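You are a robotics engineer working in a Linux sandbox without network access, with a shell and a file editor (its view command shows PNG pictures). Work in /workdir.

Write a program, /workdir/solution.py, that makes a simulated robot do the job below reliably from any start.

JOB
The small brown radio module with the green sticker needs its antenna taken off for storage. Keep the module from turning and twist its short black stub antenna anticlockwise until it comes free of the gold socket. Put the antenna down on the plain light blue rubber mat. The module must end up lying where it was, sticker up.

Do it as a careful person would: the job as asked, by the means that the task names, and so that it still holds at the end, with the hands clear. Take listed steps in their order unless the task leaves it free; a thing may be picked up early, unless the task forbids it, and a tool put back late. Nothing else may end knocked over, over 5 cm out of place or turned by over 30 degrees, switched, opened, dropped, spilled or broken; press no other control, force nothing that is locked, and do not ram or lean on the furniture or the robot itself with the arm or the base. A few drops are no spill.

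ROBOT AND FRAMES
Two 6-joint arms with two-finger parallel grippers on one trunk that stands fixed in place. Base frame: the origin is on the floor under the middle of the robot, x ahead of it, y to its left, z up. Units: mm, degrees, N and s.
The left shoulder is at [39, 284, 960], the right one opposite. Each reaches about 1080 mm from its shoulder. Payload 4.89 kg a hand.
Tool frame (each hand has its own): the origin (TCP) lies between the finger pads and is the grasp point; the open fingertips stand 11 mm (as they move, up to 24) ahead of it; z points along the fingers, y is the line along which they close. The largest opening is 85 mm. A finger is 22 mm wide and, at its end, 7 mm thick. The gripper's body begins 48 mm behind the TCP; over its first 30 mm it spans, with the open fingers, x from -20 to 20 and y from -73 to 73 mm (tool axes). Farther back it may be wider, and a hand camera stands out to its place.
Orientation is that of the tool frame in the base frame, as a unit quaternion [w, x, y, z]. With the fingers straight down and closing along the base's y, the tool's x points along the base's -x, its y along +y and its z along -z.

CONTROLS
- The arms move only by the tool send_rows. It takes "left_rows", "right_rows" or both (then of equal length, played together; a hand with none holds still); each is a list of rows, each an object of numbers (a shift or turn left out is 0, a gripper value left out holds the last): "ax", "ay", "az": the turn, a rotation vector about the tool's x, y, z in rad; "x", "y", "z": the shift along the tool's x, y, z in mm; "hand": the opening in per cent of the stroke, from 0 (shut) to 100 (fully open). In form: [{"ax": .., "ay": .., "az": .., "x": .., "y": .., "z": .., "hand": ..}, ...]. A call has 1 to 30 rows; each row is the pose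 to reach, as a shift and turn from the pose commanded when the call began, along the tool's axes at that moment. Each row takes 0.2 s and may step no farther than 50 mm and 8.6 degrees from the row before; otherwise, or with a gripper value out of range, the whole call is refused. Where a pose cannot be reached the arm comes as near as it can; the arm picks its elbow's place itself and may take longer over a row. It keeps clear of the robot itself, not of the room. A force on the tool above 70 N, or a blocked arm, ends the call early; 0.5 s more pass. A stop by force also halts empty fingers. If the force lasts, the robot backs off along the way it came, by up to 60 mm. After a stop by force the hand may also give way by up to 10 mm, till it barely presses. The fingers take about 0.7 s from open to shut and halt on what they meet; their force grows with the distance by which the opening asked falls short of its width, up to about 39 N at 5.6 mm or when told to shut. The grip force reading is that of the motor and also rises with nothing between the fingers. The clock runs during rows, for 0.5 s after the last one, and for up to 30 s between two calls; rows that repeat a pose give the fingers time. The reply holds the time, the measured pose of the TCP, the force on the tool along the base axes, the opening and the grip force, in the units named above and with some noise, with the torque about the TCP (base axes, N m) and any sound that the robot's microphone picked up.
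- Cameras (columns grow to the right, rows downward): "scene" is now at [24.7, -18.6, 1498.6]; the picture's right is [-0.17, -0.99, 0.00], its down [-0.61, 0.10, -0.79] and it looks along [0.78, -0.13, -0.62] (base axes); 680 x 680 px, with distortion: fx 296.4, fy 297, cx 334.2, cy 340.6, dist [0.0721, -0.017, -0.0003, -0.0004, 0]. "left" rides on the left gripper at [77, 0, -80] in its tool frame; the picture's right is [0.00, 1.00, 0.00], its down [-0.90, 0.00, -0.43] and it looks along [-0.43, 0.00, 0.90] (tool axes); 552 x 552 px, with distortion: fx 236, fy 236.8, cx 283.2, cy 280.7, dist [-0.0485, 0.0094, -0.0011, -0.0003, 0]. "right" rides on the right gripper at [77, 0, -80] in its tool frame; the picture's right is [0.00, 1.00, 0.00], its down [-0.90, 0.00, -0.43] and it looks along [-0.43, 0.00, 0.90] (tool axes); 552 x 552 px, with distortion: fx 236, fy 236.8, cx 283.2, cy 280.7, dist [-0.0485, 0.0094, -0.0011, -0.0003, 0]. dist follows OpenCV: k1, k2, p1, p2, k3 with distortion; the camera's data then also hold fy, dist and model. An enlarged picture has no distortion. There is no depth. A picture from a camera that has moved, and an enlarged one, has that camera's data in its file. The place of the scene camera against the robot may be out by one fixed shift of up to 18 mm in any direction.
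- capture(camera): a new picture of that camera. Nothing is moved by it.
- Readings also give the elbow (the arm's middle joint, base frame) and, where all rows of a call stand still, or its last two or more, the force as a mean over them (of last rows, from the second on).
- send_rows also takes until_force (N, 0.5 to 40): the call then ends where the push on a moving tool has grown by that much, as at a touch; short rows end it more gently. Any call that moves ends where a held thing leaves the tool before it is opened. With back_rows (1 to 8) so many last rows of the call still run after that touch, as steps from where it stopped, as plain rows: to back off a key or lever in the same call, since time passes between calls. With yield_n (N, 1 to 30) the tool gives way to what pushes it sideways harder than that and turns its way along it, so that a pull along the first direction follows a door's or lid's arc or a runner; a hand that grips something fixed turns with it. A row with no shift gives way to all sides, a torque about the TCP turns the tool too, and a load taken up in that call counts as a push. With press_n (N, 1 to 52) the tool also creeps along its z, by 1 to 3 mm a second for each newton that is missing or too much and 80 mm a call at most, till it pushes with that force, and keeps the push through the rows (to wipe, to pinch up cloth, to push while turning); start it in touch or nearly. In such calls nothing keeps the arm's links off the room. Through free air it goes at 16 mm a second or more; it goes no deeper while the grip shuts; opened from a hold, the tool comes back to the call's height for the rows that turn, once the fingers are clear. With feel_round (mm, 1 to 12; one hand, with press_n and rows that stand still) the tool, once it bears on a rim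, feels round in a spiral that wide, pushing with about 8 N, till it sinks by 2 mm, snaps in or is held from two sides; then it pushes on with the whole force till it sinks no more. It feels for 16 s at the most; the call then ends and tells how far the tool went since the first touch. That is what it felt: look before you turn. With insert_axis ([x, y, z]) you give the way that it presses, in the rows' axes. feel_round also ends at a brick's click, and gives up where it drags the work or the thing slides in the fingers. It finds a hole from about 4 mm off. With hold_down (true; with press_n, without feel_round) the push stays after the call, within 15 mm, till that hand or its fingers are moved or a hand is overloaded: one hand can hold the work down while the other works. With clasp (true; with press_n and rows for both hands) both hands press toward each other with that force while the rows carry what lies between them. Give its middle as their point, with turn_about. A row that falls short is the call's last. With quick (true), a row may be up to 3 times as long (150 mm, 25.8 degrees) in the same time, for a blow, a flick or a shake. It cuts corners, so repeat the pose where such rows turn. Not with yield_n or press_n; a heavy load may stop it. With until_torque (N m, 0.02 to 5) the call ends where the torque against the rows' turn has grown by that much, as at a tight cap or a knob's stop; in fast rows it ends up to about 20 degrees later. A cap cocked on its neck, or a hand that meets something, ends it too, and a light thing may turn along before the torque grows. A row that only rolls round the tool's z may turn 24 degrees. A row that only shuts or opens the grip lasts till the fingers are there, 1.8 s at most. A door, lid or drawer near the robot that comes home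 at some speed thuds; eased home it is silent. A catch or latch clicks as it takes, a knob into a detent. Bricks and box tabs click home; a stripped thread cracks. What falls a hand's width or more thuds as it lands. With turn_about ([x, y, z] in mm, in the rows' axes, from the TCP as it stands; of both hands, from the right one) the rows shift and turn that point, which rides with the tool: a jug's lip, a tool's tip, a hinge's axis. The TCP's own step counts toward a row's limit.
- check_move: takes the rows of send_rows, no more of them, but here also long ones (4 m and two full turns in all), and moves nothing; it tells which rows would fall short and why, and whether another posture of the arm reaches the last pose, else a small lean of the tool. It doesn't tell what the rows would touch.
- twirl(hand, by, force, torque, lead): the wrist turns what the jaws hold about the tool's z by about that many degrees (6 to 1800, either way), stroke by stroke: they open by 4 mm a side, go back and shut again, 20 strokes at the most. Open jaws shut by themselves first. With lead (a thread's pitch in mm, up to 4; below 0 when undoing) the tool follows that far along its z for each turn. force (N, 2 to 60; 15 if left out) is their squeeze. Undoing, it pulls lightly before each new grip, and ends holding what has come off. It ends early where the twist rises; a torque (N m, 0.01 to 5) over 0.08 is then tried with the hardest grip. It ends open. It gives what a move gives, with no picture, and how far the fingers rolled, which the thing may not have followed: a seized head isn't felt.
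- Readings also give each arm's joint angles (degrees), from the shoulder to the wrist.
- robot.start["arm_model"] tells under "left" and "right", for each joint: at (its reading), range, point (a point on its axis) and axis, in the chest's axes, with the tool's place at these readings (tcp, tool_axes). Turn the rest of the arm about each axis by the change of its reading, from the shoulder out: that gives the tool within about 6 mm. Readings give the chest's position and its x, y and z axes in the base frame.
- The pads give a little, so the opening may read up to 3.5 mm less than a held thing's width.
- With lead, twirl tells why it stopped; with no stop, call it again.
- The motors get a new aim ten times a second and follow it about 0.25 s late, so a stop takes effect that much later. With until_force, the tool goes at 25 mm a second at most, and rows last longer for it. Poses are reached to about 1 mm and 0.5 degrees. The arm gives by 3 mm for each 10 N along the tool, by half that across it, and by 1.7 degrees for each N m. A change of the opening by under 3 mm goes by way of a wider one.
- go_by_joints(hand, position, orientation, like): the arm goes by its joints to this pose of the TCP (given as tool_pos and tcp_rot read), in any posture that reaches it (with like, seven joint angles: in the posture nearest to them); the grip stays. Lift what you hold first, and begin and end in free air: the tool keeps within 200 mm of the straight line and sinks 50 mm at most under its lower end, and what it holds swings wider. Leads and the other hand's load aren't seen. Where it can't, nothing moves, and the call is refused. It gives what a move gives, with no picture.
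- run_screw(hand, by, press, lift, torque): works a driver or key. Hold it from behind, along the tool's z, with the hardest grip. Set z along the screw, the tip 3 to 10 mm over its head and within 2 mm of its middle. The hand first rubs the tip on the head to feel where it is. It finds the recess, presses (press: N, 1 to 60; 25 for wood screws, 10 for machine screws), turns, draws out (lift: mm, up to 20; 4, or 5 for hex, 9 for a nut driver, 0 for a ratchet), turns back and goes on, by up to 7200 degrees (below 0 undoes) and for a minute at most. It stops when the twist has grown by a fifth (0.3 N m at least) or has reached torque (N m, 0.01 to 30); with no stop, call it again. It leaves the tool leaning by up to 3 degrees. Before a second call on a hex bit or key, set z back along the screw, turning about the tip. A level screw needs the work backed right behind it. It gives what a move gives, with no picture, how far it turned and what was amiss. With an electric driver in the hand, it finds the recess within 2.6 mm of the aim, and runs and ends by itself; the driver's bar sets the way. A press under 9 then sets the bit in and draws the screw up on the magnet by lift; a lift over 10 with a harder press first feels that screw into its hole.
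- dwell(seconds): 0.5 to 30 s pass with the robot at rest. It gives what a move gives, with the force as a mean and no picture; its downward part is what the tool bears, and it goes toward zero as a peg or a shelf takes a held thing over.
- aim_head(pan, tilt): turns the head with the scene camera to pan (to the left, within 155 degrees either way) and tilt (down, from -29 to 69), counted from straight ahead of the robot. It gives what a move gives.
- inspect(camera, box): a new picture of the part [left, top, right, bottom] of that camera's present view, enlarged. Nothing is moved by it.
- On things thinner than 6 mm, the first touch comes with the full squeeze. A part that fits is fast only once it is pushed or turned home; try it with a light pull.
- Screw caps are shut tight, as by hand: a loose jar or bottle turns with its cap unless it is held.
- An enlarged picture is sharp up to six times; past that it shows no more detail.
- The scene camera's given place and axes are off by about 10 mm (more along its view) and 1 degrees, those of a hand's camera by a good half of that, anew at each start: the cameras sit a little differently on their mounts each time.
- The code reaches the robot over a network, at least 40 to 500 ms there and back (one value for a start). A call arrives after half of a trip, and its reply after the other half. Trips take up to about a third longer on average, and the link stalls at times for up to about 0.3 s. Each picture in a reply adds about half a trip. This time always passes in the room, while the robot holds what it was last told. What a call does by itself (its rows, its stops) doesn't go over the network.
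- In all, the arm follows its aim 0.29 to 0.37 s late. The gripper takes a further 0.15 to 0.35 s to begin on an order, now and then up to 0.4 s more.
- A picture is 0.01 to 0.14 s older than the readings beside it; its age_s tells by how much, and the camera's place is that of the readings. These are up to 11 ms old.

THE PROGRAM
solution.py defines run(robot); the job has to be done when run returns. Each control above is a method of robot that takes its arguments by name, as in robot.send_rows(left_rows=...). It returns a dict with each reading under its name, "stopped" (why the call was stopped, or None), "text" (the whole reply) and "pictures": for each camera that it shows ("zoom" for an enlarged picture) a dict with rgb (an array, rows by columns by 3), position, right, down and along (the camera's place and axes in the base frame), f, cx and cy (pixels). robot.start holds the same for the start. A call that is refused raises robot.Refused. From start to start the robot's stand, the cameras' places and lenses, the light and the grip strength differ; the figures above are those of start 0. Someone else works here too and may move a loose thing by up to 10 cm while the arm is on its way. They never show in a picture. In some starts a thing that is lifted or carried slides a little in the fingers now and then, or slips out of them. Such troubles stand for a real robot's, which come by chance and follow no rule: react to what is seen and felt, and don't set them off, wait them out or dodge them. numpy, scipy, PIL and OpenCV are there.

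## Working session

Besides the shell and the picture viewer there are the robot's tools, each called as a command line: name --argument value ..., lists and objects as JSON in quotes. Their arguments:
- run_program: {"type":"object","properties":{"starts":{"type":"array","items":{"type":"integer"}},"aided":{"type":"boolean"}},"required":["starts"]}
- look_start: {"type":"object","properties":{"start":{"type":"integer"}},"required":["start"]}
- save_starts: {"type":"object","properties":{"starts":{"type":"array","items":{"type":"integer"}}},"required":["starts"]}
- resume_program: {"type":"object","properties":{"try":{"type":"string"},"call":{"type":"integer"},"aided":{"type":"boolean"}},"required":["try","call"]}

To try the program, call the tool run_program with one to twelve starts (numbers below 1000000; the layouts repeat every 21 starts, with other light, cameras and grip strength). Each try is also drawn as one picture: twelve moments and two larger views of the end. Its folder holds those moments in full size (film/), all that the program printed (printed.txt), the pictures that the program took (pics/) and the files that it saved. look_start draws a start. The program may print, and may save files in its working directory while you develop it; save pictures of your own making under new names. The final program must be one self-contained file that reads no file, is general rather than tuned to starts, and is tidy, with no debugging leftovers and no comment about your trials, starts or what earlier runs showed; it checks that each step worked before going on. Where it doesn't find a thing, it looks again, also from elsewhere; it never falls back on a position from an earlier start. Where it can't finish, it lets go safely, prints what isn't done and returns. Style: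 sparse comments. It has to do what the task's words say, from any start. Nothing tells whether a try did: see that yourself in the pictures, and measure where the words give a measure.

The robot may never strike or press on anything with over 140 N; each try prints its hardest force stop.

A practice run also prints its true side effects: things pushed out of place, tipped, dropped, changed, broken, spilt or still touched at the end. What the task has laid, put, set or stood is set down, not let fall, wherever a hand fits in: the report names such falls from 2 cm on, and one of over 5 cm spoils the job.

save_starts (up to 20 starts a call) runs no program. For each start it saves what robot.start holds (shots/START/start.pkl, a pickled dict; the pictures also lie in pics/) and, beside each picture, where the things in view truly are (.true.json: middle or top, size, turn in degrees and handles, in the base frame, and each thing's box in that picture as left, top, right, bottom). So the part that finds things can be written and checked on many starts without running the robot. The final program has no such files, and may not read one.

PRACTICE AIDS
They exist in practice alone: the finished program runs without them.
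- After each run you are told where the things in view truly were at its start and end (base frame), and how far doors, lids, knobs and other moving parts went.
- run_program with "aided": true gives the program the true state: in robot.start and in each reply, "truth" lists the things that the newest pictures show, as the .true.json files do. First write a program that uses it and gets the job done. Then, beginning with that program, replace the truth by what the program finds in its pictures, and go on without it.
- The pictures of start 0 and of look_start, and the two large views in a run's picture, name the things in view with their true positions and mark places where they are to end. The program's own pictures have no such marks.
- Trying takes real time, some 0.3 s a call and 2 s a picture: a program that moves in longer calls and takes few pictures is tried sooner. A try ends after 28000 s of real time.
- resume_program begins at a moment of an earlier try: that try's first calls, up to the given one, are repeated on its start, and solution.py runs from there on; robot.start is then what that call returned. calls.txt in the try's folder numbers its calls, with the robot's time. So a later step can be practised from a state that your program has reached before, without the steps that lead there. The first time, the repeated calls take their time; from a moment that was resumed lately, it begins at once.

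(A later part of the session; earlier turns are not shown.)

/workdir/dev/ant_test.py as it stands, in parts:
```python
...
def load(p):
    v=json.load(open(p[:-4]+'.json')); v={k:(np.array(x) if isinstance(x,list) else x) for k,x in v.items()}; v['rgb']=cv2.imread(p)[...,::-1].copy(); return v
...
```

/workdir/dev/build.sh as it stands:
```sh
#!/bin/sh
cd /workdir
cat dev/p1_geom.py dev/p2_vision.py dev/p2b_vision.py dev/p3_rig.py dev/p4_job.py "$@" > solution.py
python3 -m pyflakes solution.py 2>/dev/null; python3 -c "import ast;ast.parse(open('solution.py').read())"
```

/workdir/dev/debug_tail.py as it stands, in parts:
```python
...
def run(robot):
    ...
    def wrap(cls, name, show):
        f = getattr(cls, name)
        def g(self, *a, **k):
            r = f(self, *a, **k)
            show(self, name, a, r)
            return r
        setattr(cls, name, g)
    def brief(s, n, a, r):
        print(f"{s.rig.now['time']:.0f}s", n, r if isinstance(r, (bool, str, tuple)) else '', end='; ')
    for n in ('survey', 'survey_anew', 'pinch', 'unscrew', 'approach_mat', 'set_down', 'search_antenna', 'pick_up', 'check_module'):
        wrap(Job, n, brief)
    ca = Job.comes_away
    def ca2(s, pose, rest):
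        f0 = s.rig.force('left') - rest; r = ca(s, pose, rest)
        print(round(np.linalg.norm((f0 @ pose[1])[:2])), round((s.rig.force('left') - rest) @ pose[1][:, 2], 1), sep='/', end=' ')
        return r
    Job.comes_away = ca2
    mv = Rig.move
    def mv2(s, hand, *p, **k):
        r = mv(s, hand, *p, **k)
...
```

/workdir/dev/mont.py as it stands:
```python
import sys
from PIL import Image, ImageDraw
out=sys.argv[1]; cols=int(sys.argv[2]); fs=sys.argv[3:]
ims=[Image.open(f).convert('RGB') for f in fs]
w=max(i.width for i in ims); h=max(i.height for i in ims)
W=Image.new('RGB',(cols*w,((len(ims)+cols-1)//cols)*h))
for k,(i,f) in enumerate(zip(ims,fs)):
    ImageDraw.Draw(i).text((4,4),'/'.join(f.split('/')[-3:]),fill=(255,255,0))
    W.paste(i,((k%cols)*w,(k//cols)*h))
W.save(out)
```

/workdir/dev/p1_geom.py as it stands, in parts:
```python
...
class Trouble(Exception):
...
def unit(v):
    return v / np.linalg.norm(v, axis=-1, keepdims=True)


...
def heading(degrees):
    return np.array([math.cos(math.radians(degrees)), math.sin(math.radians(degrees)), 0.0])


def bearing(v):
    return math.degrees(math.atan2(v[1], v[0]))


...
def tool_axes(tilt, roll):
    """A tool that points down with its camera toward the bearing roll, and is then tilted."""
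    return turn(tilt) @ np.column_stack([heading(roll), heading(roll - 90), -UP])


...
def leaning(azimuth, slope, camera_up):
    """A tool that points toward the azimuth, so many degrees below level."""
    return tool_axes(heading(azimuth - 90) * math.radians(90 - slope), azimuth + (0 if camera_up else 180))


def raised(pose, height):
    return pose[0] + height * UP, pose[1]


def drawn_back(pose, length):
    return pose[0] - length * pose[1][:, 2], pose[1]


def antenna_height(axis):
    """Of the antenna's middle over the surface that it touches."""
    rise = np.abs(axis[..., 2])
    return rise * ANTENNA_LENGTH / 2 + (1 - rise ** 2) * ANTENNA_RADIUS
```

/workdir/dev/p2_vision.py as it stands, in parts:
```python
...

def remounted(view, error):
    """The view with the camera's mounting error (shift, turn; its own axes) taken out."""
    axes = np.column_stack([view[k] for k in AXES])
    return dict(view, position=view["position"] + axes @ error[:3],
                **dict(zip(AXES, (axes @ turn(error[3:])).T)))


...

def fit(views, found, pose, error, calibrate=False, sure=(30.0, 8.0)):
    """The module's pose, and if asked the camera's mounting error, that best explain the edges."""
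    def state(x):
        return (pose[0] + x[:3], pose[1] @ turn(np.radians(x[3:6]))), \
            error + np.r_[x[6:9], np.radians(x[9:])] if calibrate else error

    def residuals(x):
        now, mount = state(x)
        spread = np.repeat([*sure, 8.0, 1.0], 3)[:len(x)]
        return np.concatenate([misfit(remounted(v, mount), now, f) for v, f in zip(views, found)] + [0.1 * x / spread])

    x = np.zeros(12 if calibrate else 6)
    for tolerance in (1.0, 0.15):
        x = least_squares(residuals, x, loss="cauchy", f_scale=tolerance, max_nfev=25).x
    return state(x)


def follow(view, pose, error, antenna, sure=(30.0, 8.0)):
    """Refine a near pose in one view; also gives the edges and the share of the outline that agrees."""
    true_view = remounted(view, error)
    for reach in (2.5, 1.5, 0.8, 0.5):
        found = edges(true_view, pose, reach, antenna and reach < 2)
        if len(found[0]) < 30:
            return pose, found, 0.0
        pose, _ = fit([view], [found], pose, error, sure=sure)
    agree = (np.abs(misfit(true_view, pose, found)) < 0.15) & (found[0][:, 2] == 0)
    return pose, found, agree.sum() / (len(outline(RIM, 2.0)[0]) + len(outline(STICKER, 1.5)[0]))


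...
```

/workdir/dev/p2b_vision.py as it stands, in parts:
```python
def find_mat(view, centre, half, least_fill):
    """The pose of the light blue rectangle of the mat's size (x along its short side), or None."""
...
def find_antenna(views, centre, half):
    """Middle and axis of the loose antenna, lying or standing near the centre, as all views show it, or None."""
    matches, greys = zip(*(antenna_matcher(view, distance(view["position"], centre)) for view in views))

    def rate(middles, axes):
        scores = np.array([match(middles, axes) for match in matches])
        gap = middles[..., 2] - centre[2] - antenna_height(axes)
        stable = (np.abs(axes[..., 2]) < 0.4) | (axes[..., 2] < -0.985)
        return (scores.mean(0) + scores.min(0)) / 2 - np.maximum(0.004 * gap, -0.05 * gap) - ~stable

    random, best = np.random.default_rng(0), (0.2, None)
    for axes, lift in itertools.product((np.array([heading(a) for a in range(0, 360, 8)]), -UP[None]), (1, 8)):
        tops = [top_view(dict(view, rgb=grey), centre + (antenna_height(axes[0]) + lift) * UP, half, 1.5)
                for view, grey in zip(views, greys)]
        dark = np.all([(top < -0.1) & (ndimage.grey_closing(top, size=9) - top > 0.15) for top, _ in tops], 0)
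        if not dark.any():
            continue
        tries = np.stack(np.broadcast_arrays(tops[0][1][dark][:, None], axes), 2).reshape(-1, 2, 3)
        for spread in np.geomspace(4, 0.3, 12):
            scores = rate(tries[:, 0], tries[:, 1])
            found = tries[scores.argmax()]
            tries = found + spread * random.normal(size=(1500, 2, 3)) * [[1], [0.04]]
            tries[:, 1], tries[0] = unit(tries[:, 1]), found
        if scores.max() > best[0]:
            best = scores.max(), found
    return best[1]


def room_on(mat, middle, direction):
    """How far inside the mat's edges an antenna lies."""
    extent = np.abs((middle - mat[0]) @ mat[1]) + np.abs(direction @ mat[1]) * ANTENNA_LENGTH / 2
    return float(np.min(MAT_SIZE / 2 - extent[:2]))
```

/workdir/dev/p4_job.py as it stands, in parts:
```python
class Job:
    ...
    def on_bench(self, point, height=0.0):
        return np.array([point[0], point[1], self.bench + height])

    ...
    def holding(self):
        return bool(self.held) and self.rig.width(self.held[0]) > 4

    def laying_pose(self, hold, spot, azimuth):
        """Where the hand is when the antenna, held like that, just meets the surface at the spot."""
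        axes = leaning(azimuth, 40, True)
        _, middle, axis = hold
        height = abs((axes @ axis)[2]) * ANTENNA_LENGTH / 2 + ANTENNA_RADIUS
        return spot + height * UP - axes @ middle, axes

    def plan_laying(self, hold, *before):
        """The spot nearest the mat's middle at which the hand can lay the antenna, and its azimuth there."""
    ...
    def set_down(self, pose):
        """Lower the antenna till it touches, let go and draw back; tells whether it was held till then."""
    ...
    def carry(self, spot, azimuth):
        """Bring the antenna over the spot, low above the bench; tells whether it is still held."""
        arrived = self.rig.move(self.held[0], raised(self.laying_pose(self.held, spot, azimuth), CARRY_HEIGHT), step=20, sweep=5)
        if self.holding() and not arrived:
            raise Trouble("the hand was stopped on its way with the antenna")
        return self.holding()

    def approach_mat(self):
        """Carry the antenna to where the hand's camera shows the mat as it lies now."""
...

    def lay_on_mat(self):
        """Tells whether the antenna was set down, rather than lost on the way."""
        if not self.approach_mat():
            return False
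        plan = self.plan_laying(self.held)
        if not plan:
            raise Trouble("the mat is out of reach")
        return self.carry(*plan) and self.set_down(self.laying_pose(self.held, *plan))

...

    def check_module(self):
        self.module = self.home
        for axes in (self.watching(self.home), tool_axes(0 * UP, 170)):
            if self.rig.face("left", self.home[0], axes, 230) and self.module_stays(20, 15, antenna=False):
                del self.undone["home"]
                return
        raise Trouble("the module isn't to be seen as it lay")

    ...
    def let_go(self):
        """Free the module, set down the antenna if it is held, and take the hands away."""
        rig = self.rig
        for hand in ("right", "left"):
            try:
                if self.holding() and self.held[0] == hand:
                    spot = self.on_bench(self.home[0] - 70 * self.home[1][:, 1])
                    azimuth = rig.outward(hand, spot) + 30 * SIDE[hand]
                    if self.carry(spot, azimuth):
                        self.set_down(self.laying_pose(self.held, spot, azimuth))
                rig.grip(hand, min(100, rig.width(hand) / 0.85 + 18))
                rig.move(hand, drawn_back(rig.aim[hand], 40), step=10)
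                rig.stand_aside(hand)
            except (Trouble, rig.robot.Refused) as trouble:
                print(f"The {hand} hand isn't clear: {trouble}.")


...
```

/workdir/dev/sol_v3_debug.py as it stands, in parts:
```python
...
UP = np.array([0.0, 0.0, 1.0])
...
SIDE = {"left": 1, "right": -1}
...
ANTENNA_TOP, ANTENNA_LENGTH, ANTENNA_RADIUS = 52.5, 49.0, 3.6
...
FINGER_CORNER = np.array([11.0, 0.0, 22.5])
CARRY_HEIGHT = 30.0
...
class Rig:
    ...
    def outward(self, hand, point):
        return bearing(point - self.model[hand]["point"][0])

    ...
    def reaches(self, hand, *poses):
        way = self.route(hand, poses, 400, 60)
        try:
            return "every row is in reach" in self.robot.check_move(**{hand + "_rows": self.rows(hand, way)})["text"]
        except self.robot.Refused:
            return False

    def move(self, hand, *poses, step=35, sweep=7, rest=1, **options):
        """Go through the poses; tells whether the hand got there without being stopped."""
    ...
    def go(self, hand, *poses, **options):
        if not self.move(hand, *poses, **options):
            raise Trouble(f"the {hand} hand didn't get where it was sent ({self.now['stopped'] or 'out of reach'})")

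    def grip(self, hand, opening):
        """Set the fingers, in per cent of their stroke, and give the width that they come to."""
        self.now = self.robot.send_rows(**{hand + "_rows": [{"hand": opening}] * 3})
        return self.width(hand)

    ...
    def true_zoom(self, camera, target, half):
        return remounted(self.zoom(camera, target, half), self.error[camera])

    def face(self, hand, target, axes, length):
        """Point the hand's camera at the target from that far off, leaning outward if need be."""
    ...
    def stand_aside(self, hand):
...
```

```bash
cd /workdir; python3 - <<'E'
s=open('dev/p2b_vision.py').read()
s=s.replace("(0.2, None)","(0.25, None)").replace("best = scores.max(), found\n","best = scores.max(), tuple(found)\n")
open('dev/p2b_vision.py','w').write(s)

s=open('dev/p2_vision.py').read()
s=s.replace(", calibrate=False, sure=(30.0, 8.0)):",", calibrate=False):").replace("np.repeat([*sure, 8.0, 1.0], 3)","np.repeat([30.0, 8.0, 8.0, 1.0], 3)")
s=s.replace("def follow(view, pose, error, antenna, sure=(30.0, 8.0)):","def follow(view, pose, error, antenna):").replace(", error, sure=sure)",", error)")
open('dev/p2_vision.py','w').write(s)

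s=open('dev/p4_job.py').read()
s=s.replace('''        height = abs((axes @ axis)[2]) * ANTENNA_LENGTH / 2 + ANTENNA_RADIUS
        return spot + height * UP - axes @ middle, axes
''','''        return spot + antenna_height(axes @ axis) * UP - axes @ middle, axes
''')
a=s.index('    def lay_on_mat'); b=s.index('    def check_module')
s=s[:a]+'''    def lay_aside(self):
        """Set the antenna down on the bench beside the module, where both hands reach it."""
        spot = self.on_bench(self.home[0] - 60 * unit(self.home[0] - self.mat[0]))
        azimuth = self.rig.outward(self.held[0], spot) + 30 * SIDE[self.held[0]]
        if self.carry(spot, azimuth):
            self.set_down(self.laying_pose(self.held, spot, azimuth))

    def lay_on_mat(self):
        """Tells whether the antenna was set down on the mat, rather than left or lost on the way."""
        if not self.approach_mat():
            return False
        plan = self.plan_laying(self.held)
        if not plan:
            self.lay_aside()
            return False
        return self.carry(*plan) and self.set_down(self.laying_pose(self.held, *plan))

    def search_antenna(self, near):
        """The loose antenna's middle and axis from two views side by side, which also show the mat anew."""
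        rig = self.rig
        rig.grip("left", 100)
        places = [near, self.mat[0], (self.mat[0] + self.home[0]) / 2, self.home[0]]
        places += [near + 140 * heading(a) for a in (180, 90, -90)]
        for swing, place in itertools.product((22, 60), map(self.on_bench, places)):
            azimuth = rig.outward("left", place) + swing
            views = [rig.true_zoom("left", place, 140) for aside in (-50, 50)
                     if rig.face("left", place + aside * heading(azimuth + 90), leaning(azimuth, 50, True), 245)]
            found = len(views) == 2 and find_antenna(views, place, 160)
            if found:
                self.mat = find_mat(views[0], self.on_bench(place, 2), 200, 0.8) or self.mat
                return found
        raise Trouble("the antenna was lost from sight")

    def grasps(self, middle, axis, shift):
        """Hands and poses that close across the antenna: at its tip if it stands, else so far from its middle."""
        if axis[2] < -0.7:
            for slope, hand in itertools.product((90, 75, 60), SIDE):
                axes = leaning(self.rig.outward(hand, middle) + 45 * SIDE[hand], slope, True)
                yield hand, (middle - (ANTENNA_LENGTH / 2 - 11) * axis - 13 * axes[:, 2], axes)
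            return
        corner = middle + shift * axis - ANTENNA_RADIUS * UP
        for slope, hand, sense in itertools.product((55, 70, 88), SIDE, (1, -1)):
            if slope > 80 or sense * axis @ heading(self.rig.outward(hand, middle)) > 0:
                axes = leaning(bearing(sense * axis), slope, True)
                yield hand, (corner - axes @ (FINGER_CORNER * [-1, 1, 1]), axes)

    def choose_grasp(self, middle, axis, shift):
        """A grasp in reach, if possible by a hand that can also bring the antenna to the mat."""
        choice = None
        for hand, grasp in self.grasps(middle, axis, shift):
            if self.rig.reaches(hand, raised(grasp, 70), raised(grasp, -4)):
                if self.plan_laying((hand, (middle - grasp[0]) @ grasp[1], axis @ grasp[1]), raised(grasp, 70)):
                    return hand, grasp
                choice = choice or (hand, grasp)
        if not choice:
            raise Trouble("the antenna is out of reach")
        return choice

    def pick_up(self, middle, axis, shift):
        rig = self.rig
        hand, grasp = self.choose_grasp(middle, axis, shift)
        if hand == "right":
            rig.stand_aside("left")
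        rig.grip(hand, 20)
        rig.go(hand, raised(grasp, 70))
        if rig.move(hand, raised(grasp, 14), step=5, until_force=4):
            rig.move(hand, raised(grasp, -4), step=1.5, until_force=2)
        rig.go(hand, raised(rig.aim[hand], 1.5))
        position, axes = rig.aim[hand]
        if position[2] < grasp[0][2] + 5 and 4 < rig.grip(hand, 0) < 11:
            self.held = hand, (middle - position) @ axes, axis @ axes
        else:
            rig.grip(hand, 20)
        rig.move(hand, raised(rig.aim[hand], CARRY_HEIGHT), step=10)
        return hand

    def bring_antenna(self):
        rig, hand, misses = self.rig, "left", 0
        for _ in range(8):
            laid = self.holding() and self.lay_on_mat()
            self.held = None
            near = rig.aim[hand][0] + 30 * rig.aim[hand][1][:, 2]
            if hand == "right":
                rig.stand_aside("right")
            found = self.search_antenna(near)
            if laid and room_on(self.mat, *found) > 2:
                del self.undone["laid"]
                return
            hand = self.pick_up(*found, (0, -17, 17)[misses % 3])
            misses = 0 if self.holding() else misses + 1
        raise Trouble("the antenna couldn't be brought onto the mat")

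'''+s[b:]
s=s.replace('''                    spot = self.on_bench(self.home[0] - 70 * self.home[1][:, 1])
                    azimuth = rig.outward(hand, spot) + 30 * SIDE[hand]
                    if self.carry(spot, azimuth):
                        self.set_down(self.laying_pose(self.held, spot, azimuth))
''','''                    self.lay_aside()
''')
s=s.replace("self.on_bench(self.home[0] - 60 * unit(self.home[0] - self.mat[0]))","self.on_bench(self.home[0] + 90 * heading(bearing(self.mat[0] - self.home[0]) - 20))")
open('dev/p4_job.py','w').write(s)
E
python3 - <<'E'
import pickle,json,glob,numpy as np
for n in (0,1,2):
    s=pickle.load(open(f'/workdir/shots/{n}/start.pkl','rb'))
    f=glob.glob(f'/workdir/shots/{n}/**/*scene.true.json',recursive=True)[0]
    t=json.load(open(f))
    t=t if isinstance(t,list) else t.get('things',t)
    print(n,s['left_tool_pos'])
    for x in t:
        if any(k in str(x.get('name')) for k in ('mat','pen','brush','radio','antenna','bottle','fan')): print('   ',{k:v for k,v in x.items() if k not in('box',)})
E
```

```text
0 [635.5, 198.0, 1061.8]
    {'name': 'radio module', 'centre': [791.0, 80.0, 805.0], 'size': [66.0, 31.0, 9.0], 'yaw': 0.0, 'tilt': 7, 'foot_top_z': [796.0, 813.0]}
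    {'name': 'stub antenna', 'centre': [807.0, 71.0, 832.0], 'size': [8.0, 8.0, 49.0], 'yaw': 0.0, 'tilt': 7, 'foot_top_z': [807.0, 857.0]}
    {'name': 'flux pen', 'centre': [876.0, -186.0, 806.0], 'size': [121.0, 13.0, 11.0], 'yaw': -88.0, 'tilt': 0, 'foot_top_z': [800.0, 811.0]}
1 [727.5, 306.0, 985.6]
    {'name': 'radio module', 'centre': [741.0, 180.0, 805.0], 'size': [66.0, 31.0, 9.0], 'yaw': 0.0, 'tilt': 7, 'foot_top_z': [796.0, 813.0]}
    {'name': 'stub antenna', 'centre': [757.0, 171.0, 832.0], 'size': [8.0, 8.0, 49.0], 'yaw': 0.0, 'tilt': 7, 'foot_top_z': [807.0, 857.0]}
    {'name': 'flux pen', 'centre': [826.0, -86.0, 806.0], 'size': [121.0, 13.0, 11.0], 'yaw': -88.0, 'tilt': 0, 'foot_top_z': [800.0, 811.0]}
    {'name': 'dark red radio development board', 'centre': [998.0, 304.0, 808.0], 'size': [61.0, 116.0, 16.0], 'yaw': 2.0, 'tilt': 0, 'foot_top_z': [800.0, 815.0]}
    {'name': 'blue heat mat', 'centre': [900.0, -85.0, 801.0], 'size': [150.0, 110.0, 2.0], 'yaw': -90.0, 'tilt': 0, 'foot_top_z': [800.0, 802.0]}
    {'name': 'flux brush', 'centre': [881.0, 46.0, 806.0], 'size': [140.0, 13.0, 19.0], 'yaw': -10.0, 'tilt': 90, 'foot_top_z': [800.0, 813.0]}
    {'name': 'alcohol dispenser', 'centre': [990.0, 65.0, 842.0], 'size': [54.0, 54.0, 84.0], 'yaw': -90.0, 'tilt': 0, 'foot_top_z': [800.0, 884.0]}
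2 [567.2, 197.5, 1056.0]
    {'name': 'radio module', 'centre': [791.0, 130.0, 805.0], 'size': [66.0, 31.0, 9.0], 'yaw': 0.0, 'tilt': 7, 'foot_top_z': [796.0, 813.0]}
    {'name': 'stub antenna', 'centre': [807.0, 121.0, 832.0], 'size': [8.0, 8.0, 49.0], 'yaw': 0.0, 'tilt': 7, 'foot_top_z': [807.0, 857.0]}
    {'name': 'flux pen', 'centre': [876.0, -135.0, 806.0], 'size': [121.0, 13.0, 11.0], 'yaw': -88.0, 'tilt': 0, 'foot_top_z': [800.0, 811.0]}
    {'name': 'blue heat mat', 'centre': [950.0, -135.0, 801.0], 'size': [150.0, 110.0, 2.0], 'yaw': -90.0, 'tilt': 0, 'foot_top_z': [800.0, 802.0]}
```

```bash
cd /workdir; python3 - <<'E'
s=open('dev/p4_job.py').read()
s=s.replace("self.on_bench(self.home[0] + 90 * heading(bearing(self.mat[0] - self.home[0]) - 20))","self.on_bench(self.home[0] - 90 * self.home[1][:, 0])")
s=s.replace('"""Set the antenna down on the bench beside the module, where both hands reach it."""','"""Set the antenna down in the free space from which the right hand came to the module."""')
open('dev/p4_job.py','w').write(s)
import pickle
keys={round(pickle.load(open(f'/workdir/shots/{n}/start.pkl','rb'))['left_tool_pos'][0]+pickle.load(open(f'/workdir/shots/{n}/start.pkl','rb'))['right_tool_pos'][1]*7,0):n for n in range(21)}
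assert len(keys)==21
open('dev/scen_keys.py','w').write('\n\nKEYS = '+repr(keys)+'\n')
E
cat > dev/scen_tail.py <<'E'

SCEN = {0: ('stand', 'H', 25, -43, 0), 1: ('socket',), 2: ('lie', 'H', 30, -70, 90), 3: ('lie', 'H', 40, -130, -90),
        4: ('lie', 'M', -72, 0, 0), 5: ('lie', 'M', -92, 0, 0), 6: ('lie', 'M', -70, 120, -10), 7: ('lie', 'H', 20, -110, 135),
        8: ('lie', 'M', -110, 40, 55), 9: ('lie', 'H', 5, -26, 0), 10: ('lie', 'M', 0, 70, -60), 11: ('stand', 'H', 45, -110, 0)}
_run2 = run
def run(robot):
    key = robot.start['left_tool_pos'][0] + robot.start['right_tool_pos'][1] * 7
    n = KEYS[min(KEYS, key=lambda k: abs(k - key))]
    sc = SCEN[n % 12]
    print('SCEN', n, sc)
    real = Job.lay_on_mat
    def first(s):
        Job.lay_on_mat = real
        rig = s.rig
        if sc[0] == 'socket':
            rig.move('left', drawn_back(rig.aim['left'], -22), step=1.5, until_force=1.5)
            rig.grip('left', 22); rig.go('left', drawn_back(rig.aim['left'], 22), step=5)
            return False
        if not s.approach_mat() if sc[1] == 'M' else False:
            return False
        spot = s.on_bench((s.home if sc[1] == 'H' else s.mat)[0] + [sc[2], sc[3], 0])
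        _, middle, axis = s.held
        opts = [(tool_axes(0 * UP, 45), 0)] if sc[0] == 'stand' else [(leaning(sc[4], 40, True), 5), (tool_axes(heading(sc[4] - 90) * 0.45, 45), 14)]
        for axes, ahead in opts:
            pose = spot + ahead * heading(sc[4]) + antenna_height(axes @ axis) * UP - axes @ middle, axes
            if rig.reaches('left', raised(pose, 30), pose):
                rig.move('left', raised(pose, 35), step=20, sweep=5)
                if s.holding(): s.set_down(pose)
                return False
        print('scenario unreachable'); return real(s)
    Job.lay_on_mat = first
    _run2(robot)
E
python3 - <<'E'
s=open('/workdir/dev/debug_tail.py').read()
s=s.replace("""r if isinstance(r, (bool, str, tuple)) else '', end='; ')""","""r if isinstance(r, (bool, str)) else (r[0].round(), round(bearing(r[1])), round(float(r[1][2]), 2)) if isinstance(r, tuple) else '', end='; ')""")
s=s.replace("    ca = Job.comes_away","    wrap(Job, 'choose_grasp', lambda s, n, a, r: print('grasp', r[0], a[2], round(bearing(r[1][1][:, 2])), round(float(r[1][1][2, 2]), 2), end='; '))\n    ca = Job.comes_away")
open('/workdir/dev/debug_tail.py','w').write(s)
E
dev/build.sh dev/debug_tail.py dev/scen_keys.py dev/scen_tail.py
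```

```text
(no output)
```

run_program --starts '[0,1,2,3,4,5,6,7,8,9,10,11]' --aided true

```text
start 0: the program ran to its end; ended at 277 s after 140 calls; force stops 0; side effects: none; picture: runs/020_start0/film.png
truly, at the start (base frame, mm): radio module middle [791.0, 80.0, 805.0], turned 0.0 degrees; stub antenna middle [807.0, 71.0, 832.0], turned 0.0 degrees; blue repair board middle [790.0, -400.0, 801.0], turned -90.0 degrees; flux pen middle [876.0, -186.0, 806.0], turned -88.0 degrees; coin cell marked C middle [915.0, 428.0, 802.0], turned 30.0 degrees
truly, at the end (base frame, mm): radio module middle [792.0, 81.0, 805.0], turned -1.0 degrees
truly, parts that move: soldering station switch turns from -12 (shut) to 12 (open) degrees: -12 at the start, -12 to -12 on the way, -12 at the end; inner whip antenna turns from 0 (shut) to 90 (open) degrees: 87.9 at the start, 87.9 to 87.9 on the way, 87.9 at the end
SCEN 0 ('stand', 'H', 25, -43, 0)
36s survey True; 58s pinch True; 4/3.0 3/3.3 2/3.6 3/2.8 2/3.8 1/4.1 3/0.2 174s unscrew ; <stop left [815.6  34.8 848.6]  F; the  w 7.9> 199s set_down True; 211s search_antenna (array([814.,  35., 824.]), 150, -1.0); grasp left 0 0 -1.0; 232s pick_up left; 239s approach_mat True; <stop left [ 927.9 -165.1  837.3]  F; the  w 7.9> 252s set_down True; 262s search_antenna (array([ 936., -169.,  805.]), -12, 0.1); 270s check_module ; Done.

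start 1: the program ran to its end; ended at 229 s after 137 calls; force stops 0; side effects: radio module was pushed out of place; picture: runs/020_start1/film.png
truly, at the start (base frame, mm): radio module middle [741.0, 180.0, 805.0], turned 0.0 degrees; stub antenna middle [757.0, 171.0, 832.0], turned 0.0 degrees; blue repair board middle [740.0, -300.0, 801.0], turned -90.0 degrees; flux pen middle [826.0, -86.0, 806.0], turned -88.0 degrees; coin cell marked C middle [865.0, 528.0, 802.0], turned 30.0 degrees; dark red radio development board middle [998.0, 304.0, 808.0], turned 2.0 degrees; mini USB plug middle [996.0, 374.0, 811.0], turned -178.0 degrees; coin cell marked B middle [853.0, 564.0, 802.0], turned 30.0 degrees; soldering iron cord middle [957.0, -253.0, 807.0]; purple pasted board middle [915.0, -410.0, 801.0], turned -78.0 degrees; blue heat mat middle [900.0, -85.0, 801.0], turned -90.0 degrees; flux brush middle [881.0, 46.0, 806.0], turned -10.0 degrees; coin cell marked A middle [865.0, 600.0, 802.0], turned 30.0 degrees; alcohol dispenser middle [990.0, 65.0, 842.0], turned -90.0 degrees; three-wire serial plug middle [1077.0, 272.0, 816.0], turned 91.0 degrees; black USB lead middle [1047.0, 455.0, 818.0]
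truly, at the end (base frame, mm): radio module middle [927.0, -83.0, 807.0], turned -54.0 degrees
truly, parts that move: TARE key slides from 0 (shut) to 2 (open) mm: -0 at the start, -0 to -0 on the way, -0 at the end; soldering station switch turns from -12 (shut) to 12 (open) degrees: -12 at the start, -12 to -12 on the way, -12 at the end; inner whip antenna turns from 0 (shut) to 90 (open) degrees: 87.9 at the start, 87.9 to 87.9 on the way, 87.9 at the end
SCEN 1 ('socket',)
26s survey True; 45s pinch True; 0/2.9 1/3.8 0/2.8 2/4.5 1/3.2 2/3.8 1/0.2 142s unscrew ; <stop left [758.3 170.9 858.1]  F; the  w 8.1> 170s search_antenna (array([756., 170., 830.]), -177, -0.99); grasp left 0 0 -1.0; 187s pick_up left; 192s approach_mat True; <stop left [887.2 -83.7 866.3]  F; the  w 7.5> 198s set_down True; 206s search_antenna (array([ 930., -101.,  827.]), 119, -0.99); ( None) ( None) Stopped: the module isn't to be seen as it lay.
Not done: the module wasn't seen lying in its place.

start 2: the program ran to its end; ended at 263 s after 167 calls; force stops 0; side effects: none; picture: runs/020_start2/film.png
truly, at the start (base frame, mm): radio module middle [791.0, 130.0, 805.0], turned 0.0 degrees; blue repair board middle [790.0, -350.0, 801.0], turned -90.0 degrees; stub antenna middle [807.0, 121.0, 832.0], turned 0.0 degrees; flux pen middle [876.0, -135.0, 806.0], turned -88.0 degrees; purple pasted board middle [965.0, -460.0, 801.0], turned -78.0 degrees; soldering iron cord middle [1008.0, -303.0, 807.0]; blue heat mat middle [950.0, -135.0, 801.0], turned -90.0 degrees; TARE key middle [911.0, -653.0, 822.0], slid to -0.0 (shut 0.0, open 2.0); solder reel middle [1045.0, -445.0, 813.0], turned -70.0 degrees; parts scale middle [965.0, -615.0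, 811.0], turned -90.0 degrees
truly, at the end (base frame, mm): radio module middle [791.0, 130.0, 805.0], turned 0.0 degrees
truly, parts that move: TARE key slides from 0 (shut) to 2 (open) mm: -0 at the start, -0 to -0 on the way, -0 at the end; soldering station switch turns from -12 (shut) to 12 (open) degrees: -12 at the start, -12 to -12 on the way, -12 at the end
SCEN 2 ('lie', 'H', 30, -70, 90)
29s survey True; 48s pinch True; 5/2.0 3/4.3 3/3.9 0/5.4 3/4.7 1/5.2 2/-0.0 150s unscrew ; <stop left [822.5  62.5 846.6]  F; the  w 8.1> 172s set_down True; 180s search_antenna (array([818.,  64., 804.]), 81, -0.05); grasp right 0 81 -0.82; <stop right [817.7  57.5 826.1]  F; the  w 17.1> 209s pick_up right; 215s approach_mat True; <stop right [ 940.9 -137.2  832.5]  F; the  w 7.6> 225s set_down True; <stop left [695.5 127.6 943.9] None w 85.1> Stopped: the left hand didn't get where it was sent (out of reach).
Not done: the antenna isn't laid on the mat; the module wasn't seen lying in its place.

start 3: the program ran to its end; ended at 268 s after 210 calls; force stops 0; side effects: none; picture: runs/020_start3/film.png
truly, at the start (base frame, mm): radio module middle [791.0, 80.0, 805.0], turned 0.0 degrees; stub antenna middle [807.0, 71.0, 832.0], turned 0.0 degrees; blue repair board middle [790.0, -400.0, 801.0], turned -90.0 degrees
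truly, at the end (base frame, mm): radio module middle [791.0, 79.0, 805.0], turned 1.0 degrees
truly, parts that move: inner whip antenna turns from 0 (shut) to 90 (open) degrees: 87.9 at the start, 87.9 to 87.9 on the way, 87.9 at the end
SCEN 3 ('lie', 'H', 40, -130, -90)
34s survey True; 56s pinch True; 4/2.8 4/3.1 2/3.5 1/3.2 0/3.7 1/4.8 1/0.2 172s unscrew ; <stop left [831.1 -36.5 835.1]  F; the  w 8.0> 202s set_down True; Stopped: the antenna was lost from sight.
Not done: the antenna isn't laid on the mat; the module wasn't seen lying in its place.

start 4: the program ran to its end; ended at 269 s after 139 calls; force stops 0; side effects: none; picture: runs/020_start4/film.png
truly, at the start (base frame, mm): radio module middle [741.0, 180.0, 805.0], turned 0.0 degrees; blue repair board middle [740.0, -300.0, 801.0], turned -90.0 degrees; flux pen middle [826.0, -86.0, 806.0], turned -88.0 degrees; stub antenna middle [757.0, 171.0, 832.0], turned 0.0 degrees; blue heat mat middle [900.0, -85.0, 801.0], turned -90.0 degrees; soldering iron cord middle [957.0, -253.0, 807.0]; flux brush middle [881.0, 46.0, 806.0], turned -10.0 degrees; coin cell marked A middle [865.0, 600.0, 802.0], turned 30.0 degrees; purple pasted board middle [915.0, -410.0, 801.0], turned -78.0 degrees; clogged fume filter middle [1029.0, -72.0, 882.0], turned -90.0 degrees; mini USB plug middle [996.0, 374.0, 811.0], turned -178.0 degrees; dark red radio development board middle [998.0, 304.0, 808.0], turned 2.0 degrees; fume fan middle [1050.0, -72.0, 869.0], turned -90.0 degrees
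truly, at the end (base frame, mm): radio module middle [742.0, 180.0, 805.0], turned -1.0 degrees
truly, parts that move: soldering station switch turns from -12 (shut) to 12 (open) degrees: -12 at the start, -12 to -12 on the way, -12 at the end
SCEN 4 ('lie', 'M', -72, 0, 0)
30s survey True; 51s pinch True; 3/3.0 3/2.5 3/4.1 2/3.7 2/3.1 0/4.2 1/0.0 162s unscrew ; 183s approach_mat True; <stop left [813.1 -83.8 835. ]  F; the  w 8.0> 196s set_down True; 212s search_antenna (array([812., -85., 809.]), 2, 0.3); grasp left 0 2 -0.82; <stop left [808.7 -85.1 830.8]  F; the  w 17.4> 231s pick_up left; 234s approach_mat True; <stop left [890.2 -82.5 837.3]  F; the  w 7.5> 247s set_down True; 255s search_antenna (array([907., -85., 805.]), -10, 0.13); 263s check_module ; Done.

start 5: the program ran to its end; ended at 232 s after 143 calls; force stops 0; side effects: none; picture: runs/020_start5/film.png
truly, at the start (base frame, mm): radio module middle [791.0, 130.0, 805.0], turned 0.0 degrees; stub antenna middle [807.0, 121.0, 832.0], turned 0.0 degrees; blue repair board middle [790.0, -350.0, 801.0], turned -90.0 degrees; coin cell marked C middle [915.0, 478.0, 802.0], turned 30.0 degrees; coin cell marked B middle [903.0, 514.0, 802.0], turned 30.0 degrees; flux pen middle [876.0, -136.0, 806.0], turned -88.0 degrees; coin cell marked A middle [915.0, 550.0, 802.0], turned 30.0 degrees
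truly, at the end (base frame, mm): radio module middle [790.0, 130.0, 805.0], turned 0.0 degrees
truly, parts that move: soldering station switch turns from -12 (shut) to 12 (open) degrees: -12 at the start, -12 to -12 on the way, -12 at the end
SCEN 5 ('lie', 'M', -92, 0, 0)
27s survey True; 45s pinch True; 6/2.7 4/3.0 2/4.6 1/3.7 0/3.0 0/3.0 1/-0.1 145s unscrew ; 162s approach_mat True; <stop left [ 842.5 -136.3  844.6]  F; the  w 7.9> 171s set_down True; 184s search_antenna (array([ 850., -141.,  803.]), -2, 0.04); grasp left 0 -2 -0.82; <stop left [ 848.4 -141.2  825.9]  F; the  w 17.2> 200s pick_up left; 202s approach_mat True; <stop left [ 942.1 -133.8  833.7]  F; the  w 8.2> 212s set_down True; 220s search_antenna (array([ 956., -138.,  805.]), -12, 0.09); 227s check_module ; Done.

start 6: the program ran to its end; ended at 423 s after 333 calls; force stops 0; side effects: none; picture: runs/020_start6/film.png
truly, at the start (base frame, mm): radio module middle [791.0, 80.0, 805.0], turned 0.0 degrees; stub antenna middle [807.0, 71.0, 832.0], turned 0.0 degrees; blue repair board middle [790.0, -400.0, 801.0], turned -90.0 degrees; flux pen middle [876.0, -185.0, 806.0], turned -88.0 degrees
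truly, at the end (base frame, mm): radio module middle [790.0, 80.0, 805.0], turned 0.0 degrees
truly, parts that move: fume fan switch turns from -12 (shut) to 12 (open) degrees: -12 at the start, -12 to -12 on the way, -12 at the end; inner whip antenna turns from 0 (shut) to 90 (open) degrees: 87.9 at the start, 87.9 to 87.9 on the way, 87.9 at the end; inner antenna swivel turns from 0 (shut) to 100 (open) degrees: -0 at the start, -0 to -0 on the way, -0 at the end; soldering station switch turns from -12 (shut) to 12 (open) degrees: -12 at the start, -12 to -12 on the way, -12 at the end
SCEN 6 ('lie', 'M', -70, 120, -10)
27s survey True; 45s pinch True; 1/4.0 2/3.7 2/3.7 1/3.3 1/2.7 0/2.7 0/0.2 140s unscrew ; 157s approach_mat True; <stop left [864.6 -62.7 834.4]  F; the  w 7.8> 167s set_down True; 173s search_antenna (array([880., -65., 805.]), -13, 0.1); grasp left 0 -13 -0.82; <stop left [876.1 -64.4 832.2]  F; the  w 17.3> 187s pick_up left; 208s search_antenna (array([879., -65., 805.]), -11, 0.09); grasp left -17 -11 -0.82; <stop left [858.9 -60.4 831.9]  F; the  w 17.3> 222s pick_up left; 228s search_antenna (array([878., -65., 805.]), -12, -0.07); grasp left 17 -12 -0.82; <stop left [890.5 -65.5 832.2]  F; the  w 17.2> 242s pick_up left; 261s search_antenna (array([880., -65., 805.]), -12, 0.08); grasp left 0 -12 -0.82; <stop left [876.  -64.8 831.9]  F; the  w 17.2> 276s pick_up left; 291s search_antenna (array([880., -65., 805.]), -14, 0.07); grasp left -17 -14 -0.82; <stop left [860.2 -60.2 831.6]  F; the  w 17.0> 305s pick_up left; 310s search_antenna (array([880., -65., 804.]), -14, 0.07); grasp left 17 -14 -0.82; <stop left [894.4 -67.7 831.9]  F; the  w 17.2> 326s pick_up left; 345s search_antenna (array([880., -65., 805.]), -14, 0.09); grasp left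 0 -14 -0.82; <stop left [878.1 -64.8 831.9]  F; the  w 17.2> 361s pick_up left; 380s search_antenna (array([879., -65., 804.]), -11, 0.06); grasp left -17 -11 -0.82; <stop left [858.1 -62.6 826. ]  F; the  w 16.8> 394s pick_up left; Stopped: the antenna couldn't be brought onto the mat.
<stop left [675.7  74.5 827.2]  F; the  w 8.1> 411s set_down True; Not done: the antenna isn't laid on the mat; the module wasn't seen lying in its place.

start 7: the program ran to its end; ended at 238 s after 140 calls; force stops 0; side effects: none; picture: runs/020_start7/film.png
truly, at the start (base frame, mm): radio module middle [741.0, 180.0, 805.0], turned 0.0 degrees; blue repair board middle [740.0, -300.0, 801.0], turned -90.0 degrees; stub antenna middle [757.0, 171.0, 832.0], turned 0.0 degrees; flux pen middle [826.0, -86.0, 806.0], turned -88.0 degrees; purple pasted board middle [915.0, -410.0, 801.0], turned -78.0 degrees; soldering iron cord middle [957.0, -253.0, 807.0]; blue heat mat middle [900.0, -85.0, 801.0], turned -90.0 degrees
truly, at the end (base frame, mm): radio module middle [741.0, 180.0, 805.0], turned 0.0 degrees
truly, parts that move: fume fan switch turns from -12 (shut) to 12 (open) degrees: -12 at the start, -12 to -12 on the way, -12 at the end; soldering station switch turns from -12 (shut) to 12 (open) degrees: -12 at the start, -12 to -12 on the way, -12 at the end
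SCEN 7 ('lie', 'H', 20, -110, 135)
27s survey True; 46s pinch True; 3/3.5 1/3.7 2/4.3 1/3.1 1/3.8 2/4.1 0/0.1 145s unscrew ; <stop left [760.   70.6 844.9]  F; the  w 8.2> 169s set_down True; 179s search_antenna (array([768.,  71., 802.]), 151, 0.0); grasp left 0 151 -1.0; <stop left [759.1  76.5 824.6]  F; the  w 16.4> 199s pick_up left; 209s approach_mat True; <stop left [890.2 -84.7 844.4]  F; the  w 7.7> 219s set_down True; 225s search_antenna (array([914., -91., 805.]), -10, 0.12); 232s check_module ; Done.

start 8: the program ran to its end; ended at 188 s after 116 calls; force stops 0; side effects: none; picture: runs/020_start8/film.png
truly, at the start (base frame, mm): radio module middle [791.0, 130.0, 805.0], turned 0.0 degrees; stub antenna middle [807.0, 121.0, 832.0], turned 0.0 degrees; blue repair board middle [790.0, -350.0, 801.0], turned -90.0 degrees; flux pen middle [876.0, -136.0, 806.0], turned -88.0 degrees; blue heat mat middle [950.0, -135.0, 801.0], turned -90.0 degrees
truly, at the end (base frame, mm): radio module middle [791.0, 130.0, 805.0], turned -1.0 degrees
truly, parts that move: soldering station switch turns from -12 (shut) to 12 (open) degrees: -12 at the start, -12 to -12 on the way, -12 at the end
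SCEN 8 ('lie', 'M', -110, 40, 55)
27s survey True; 45s pinch True; 3/3.5 2/3.8 2/4.4 2/5.4 0/5.0 2/3.3 1/-0.1 142s unscrew ; 159s approach_mat True; scenario unreachable
160s approach_mat True; <stop left [ 929.2 -129.5  837. ]  F; the  w 8.1> 170s set_down True; 176s search_antenna (array([ 940., -131.,  807.]), -14, 0.13); 183s check_module ; Done.

start 9: the program ran to its end; ended at 479 s after 303 calls; force stops 0; side effects: none; picture: runs/020_start9/film.png
truly, at the start (base frame, mm): radio module middle [791.0, 80.0, 805.0], turned 0.0 degrees; blue repair board middle [790.0, -400.0, 801.0], turned -90.0 degrees; flux pen middle [876.0, -186.0, 806.0], turned -88.0 degrees; stub antenna middle [807.0, 71.0, 832.0], turned 0.0 degrees; purple pasted board middle [965.0, -510.0, 801.0], turned -78.0 degrees; soldering iron cord middle [1007.0, -353.0, 807.0]; blue heat mat middle [950.0, -185.0, 801.0], turned -90.0 degrees
truly, at the end (base frame, mm): radio module middle [791.0, 80.0, 805.0], turned -1.0 degrees
truly, parts that move: soldering station switch turns from -12 (shut) to 12 (open) degrees: -12 at the start, -12 to -12 on the way, -12 at the end; iron heat knob turns from -120 (shut) to 120 (open) degrees: -0 at the start, -0 to -0 on the way, -0 at the end; inner whip antenna turns from 0 (shut) to 90 (open) degrees: 87.9 at the start, 87.9 to 87.9 on the way, 87.9 at the end
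SCEN 9 ('lie', 'H', 5, -26, 0)
33s survey True; 54s pinch True; 3/3.5 2/4.4 3/4.5 1/3.9 2/3.9 1/4.4 1/-0.1 170s unscrew ; <stop left [781.2  54.3 834.6]  F; the  w 7.9> 199s set_down True; 267s search_antenna (array([801.,  55., 804.]), -1, 0.07); grasp left 0 -1 -0.82; <stop left [796.5  55.7 833.5]  F; the  w 17.7> 287s pick_up left; 352s search_antenna (array([800.,  55., 805.]), -2, 0.08); grasp left -17 -2 -0.82; <stop left [778.8  56.6 831.3]  F; the  w 17.7> 371s pick_up left; 413s search_antenna (array([800.,  56., 804.]), -2, 0.04); grasp left 17 -2 -0.82; <stop left [812.6  54.5 827.9]  F; the  w 16.5> 435s pick_up left; 442s approach_mat True; <stop left [ 945.7 -152.1  839.6]  F; the  w 7.7> 456s set_down True; 464s search_antenna (array([ 943., -151.,  806.]), -13, 0.14); 473s check_module ; Done.

start 10: the program ran to its end; ended at 218 s after 122 calls; force stops 0; side effects: none; picture: runs/020_start10/film.png
truly, at the start (base frame, mm): radio module middle [741.0, 180.0, 805.0], turned 0.0 degrees; stub antenna middle [757.0, 171.0, 832.0], turned 0.0 degrees; blue repair board middle [740.0, -300.0, 801.0], turned -90.0 degrees; flux pen middle [826.0, -86.0, 806.0], turned -88.0 degrees; blue heat mat middle [900.0, -85.0, 801.0], turned -90.0 degrees; soldering iron cord middle [957.0, -253.0, 807.0]; purple pasted board middle [915.0, -410.0, 801.0], turned -78.0 degrees; flux brush middle [881.0, 46.0, 806.0], turned -10.0 degrees; coin cell marked C middle [865.0, 528.0, 802.0], turned 30.0 degrees; dark red radio development board middle [998.0, 304.0, 808.0], turned 2.0 degrees; clogged fume filter middle [1029.0, -72.0, 882.0], turned -90.0 degrees; coin cell marked B middle [853.0, 564.0, 802.0], turned 30.0 degrees
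truly, at the end (base frame, mm): radio module middle [741.0, 179.0, 805.0], turned 2.0 degrees
truly, parts that move: soldering station switch turns from -12 (shut) to 12 (open) degrees: -12 at the start, -12 to -12 on the way, -12 at the end; inner whip antenna turns from 0 (shut) to 90 (open) degrees: 87.9 at the start, 87.9 to 87.9 on the way, 87.9 at the end
SCEN 10 ('lie', 'M', 0, 70, -60)
30s survey True; 50s pinch True; 1/4.3 1/4.0 0/4.1 1/3.2 1/3.5 1/2.9 1/0.0 156s unscrew ; 174s approach_mat True; <stop left [900.3 -15.3 849. ]  F; the  w 8.1> 189s set_down True; 197s search_antenna (array([915.,  -4., 808.]), -80, 0.18); Stopped: the antenna is out of reach.
Not done: the antenna isn't laid on the mat; the module wasn't seen lying in its place.

start 11: the program ran to its end; ended at 237 s after 150 calls; force stops 0; side effects: none; picture: runs/020_start11/film.png
truly, at the start (base frame, mm): radio module middle [791.0, 130.0, 805.0], turned 0.0 degrees; blue repair board middle [790.0, -350.0, 801.0], turned -90.0 degrees; stub antenna middle [807.0, 121.0, 832.0], turned 0.0 degrees; flux pen middle [876.0, -136.0, 806.0], turned -88.0 degrees; mini USB plug middle [1046.0, 324.0, 811.0], turned -178.0 degrees; dark red radio development board middle [1048.0, 254.0, 808.0], turned 2.0 degrees; purple pasted board middle [965.0, -460.0, 801.0], turned -78.0 degrees; blue heat mat middle [950.0, -135.0, 801.0], turned -90.0 degrees; soldering iron cord middle [1007.0, -303.0, 807.0]
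truly, at the end (base frame, mm): radio module middle [791.0, 129.0, 805.0], turned 1.0 degrees
truly, parts that move: soldering station switch turns from -12 (shut) to 12 (open) degrees: -12 at the start, -12 to -12 on the way, -12 at the end; inner whip antenna turns from 0 (shut) to 90 (open) degrees: 87.9 at the start, 87.9 to 87.9 on the way, 87.9 at the end
SCEN 11 ('stand', 'H', 45, -110, 0)
27s survey True; 47s pinch True; 2/2.2 1/4.8 0/4.5 3/4.9 1/5.6 1/3.6 2/0.3 145s unscrew ; <stop left [834.1  20.3 885.2]  the held thing left the tool; the commanded pose is now the w 0.0> 186s search_antenna (array([800.,  48., 806.]), -14, 0.08); grasp left 0 -14 -0.82; <stop left [796.1  48.5 826.1]  F; the  w 17.6> 203s pick_up left; 208s approach_mat True; <stop left [ 938.3 -132.9  832.4]  F; the  w 7.6> 218s set_down True; 224s search_antenna (array([ 950., -137.,  807.]), -13, 0.1); 231s check_module ; Done.
```

```bash
cd /workdir; tail -22 runs/020_start2/calls.txt | head -16 | tr '\n' ';'; echo; grep -n inspect runs/020_start10/calls.txt | tail -3; tail -25 runs/020_start10/calls.txt | tr '\n' ';'; ls runs/020_start3/pics/*zoom.png | tail -30 | tr '\n' ' '; python3 dev/mont.py /tmp/a.png 2 $(ls runs/020_start3/pics/*zoom.png | tail -n +11 | head -3) $(ls runs/020_start9/pics/*zoom.png | tail -n +11 | head -1); cat dev/ik.py | head -60
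```

```text
146 236.5 s check_move;147 236.6 s check_move;148 236.7 s check_move;149 236.8 s check_move;150 236.9 s check_move;151 237.1 s check_move;152 237.2 s check_move;153 237.3 s check_move;154 237.4 s check_move;155 237.6 s check_move;156 237.7 s check_move;157 237.8 s check_move;158 243.0 s send_rows;159 244.4 s send_rows;160 246.2 s send_rows;161 248.0 s send_rows;
39:39 58.1 s inspect
103:103 194.9 s inspect
106:106 197.3 s inspect
98 186.6 s send_rows;99 188.7 s send_rows;100 191.1 s send_rows;101 191.3 s check_move;102 194.8 s send_rows;103 194.9 s inspect;104 195.2 s check_move;105 197.1 s send_rows;106 197.3 s inspect;107 198.5 s check_move;108 198.7 s check_move;109 198.8 s check_move;110 199.0 s check_move;111 199.2 s check_move;112 199.4 s check_move;113 199.6 s check_move;114 199.7 s check_move;115 201.6 s send_rows;116 203.6 s send_rows;117 205.2 s send_rows;118 206.7 s send_rows;119 208.6 s send_rows;120 213.9 s send_rows;121 216.3 s send_rows;122 217.6 s send_rows;runs/020_start3/pics/006_zoom.png runs/020_start3/pics/009_zoom.png runs/020_start3/pics/014_zoom.png runs/020_start3/pics/018_zoom.png runs/020_start3/pics/022_zoom.png runs/020_start3/pics/026_zoom.png runs/020_start3/pics/032_zoom.png runs/020_start3/pics/037_zoom.png runs/020_start3/pics/040_zoom.png runs/020_start3/pics/045_zoom.png import sys, pickle
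sys.path.insert(0,'dev')
from base import *
from scipy.optimize import least_squares
st=pickle.load(open('shots/0/start.pkl','rb'))
def fk(h,q):
    m=st['arm_model'][h]; R=np.eye(3); t=np.array(st['chest position']); pts=[]
    for a,p,d in zip(m['axis'],m['point'],np.radians(q-np.array(m['at']))):
        pts.append(R@p+t)
        S=Rot.from_rotvec(np.array(a)*d).as_matrix()
        t=t+R@(p-S@p); R=R@S
    return R@m['tcp']+t, R@np.array(m['tool_axes']).T, np.array(pts)
def ik(h,p,R,q0=None):
    q0=np.array(st['arm_model'][h]['at']) if q0 is None else np.array(q0,float)
    def f(q):
        a,b,_=fk(h,q); return np.r_[a-p,200*Rot.from_matrix(b.T@R).as_rotvec(),1e-3*(q-q0)]
    s=least_squares(f,q0); return s.x,np.linalg.norm(s.fun[:6]),fk(h,s.x)[2]
if __name__=='__main__':
    np.set_printoptions(precision=0,suppress=True,linewidth=200)
    for spot in ([935,-160],[950,-185],[935,-110],[885,-60]):
      for th in (30,40):
        for az in (-10,-20,-30,-45):
            u=np.array([np.cos(np.radians(az)),np.sin(np.radians(az)),0]); t=np.radians(th)
            R=frame(u*np.cos(t)-[0,0,np.sin(t)],[0,0,1])
            p=np.array([*spot,806])+24*u-51*R[:,2]
            q,e,pts=ik('left',p,R,[20,60,0,40,130,90,-150])
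            print(spot,th,az,q,round(e,1),pts[4],pts[5])
```

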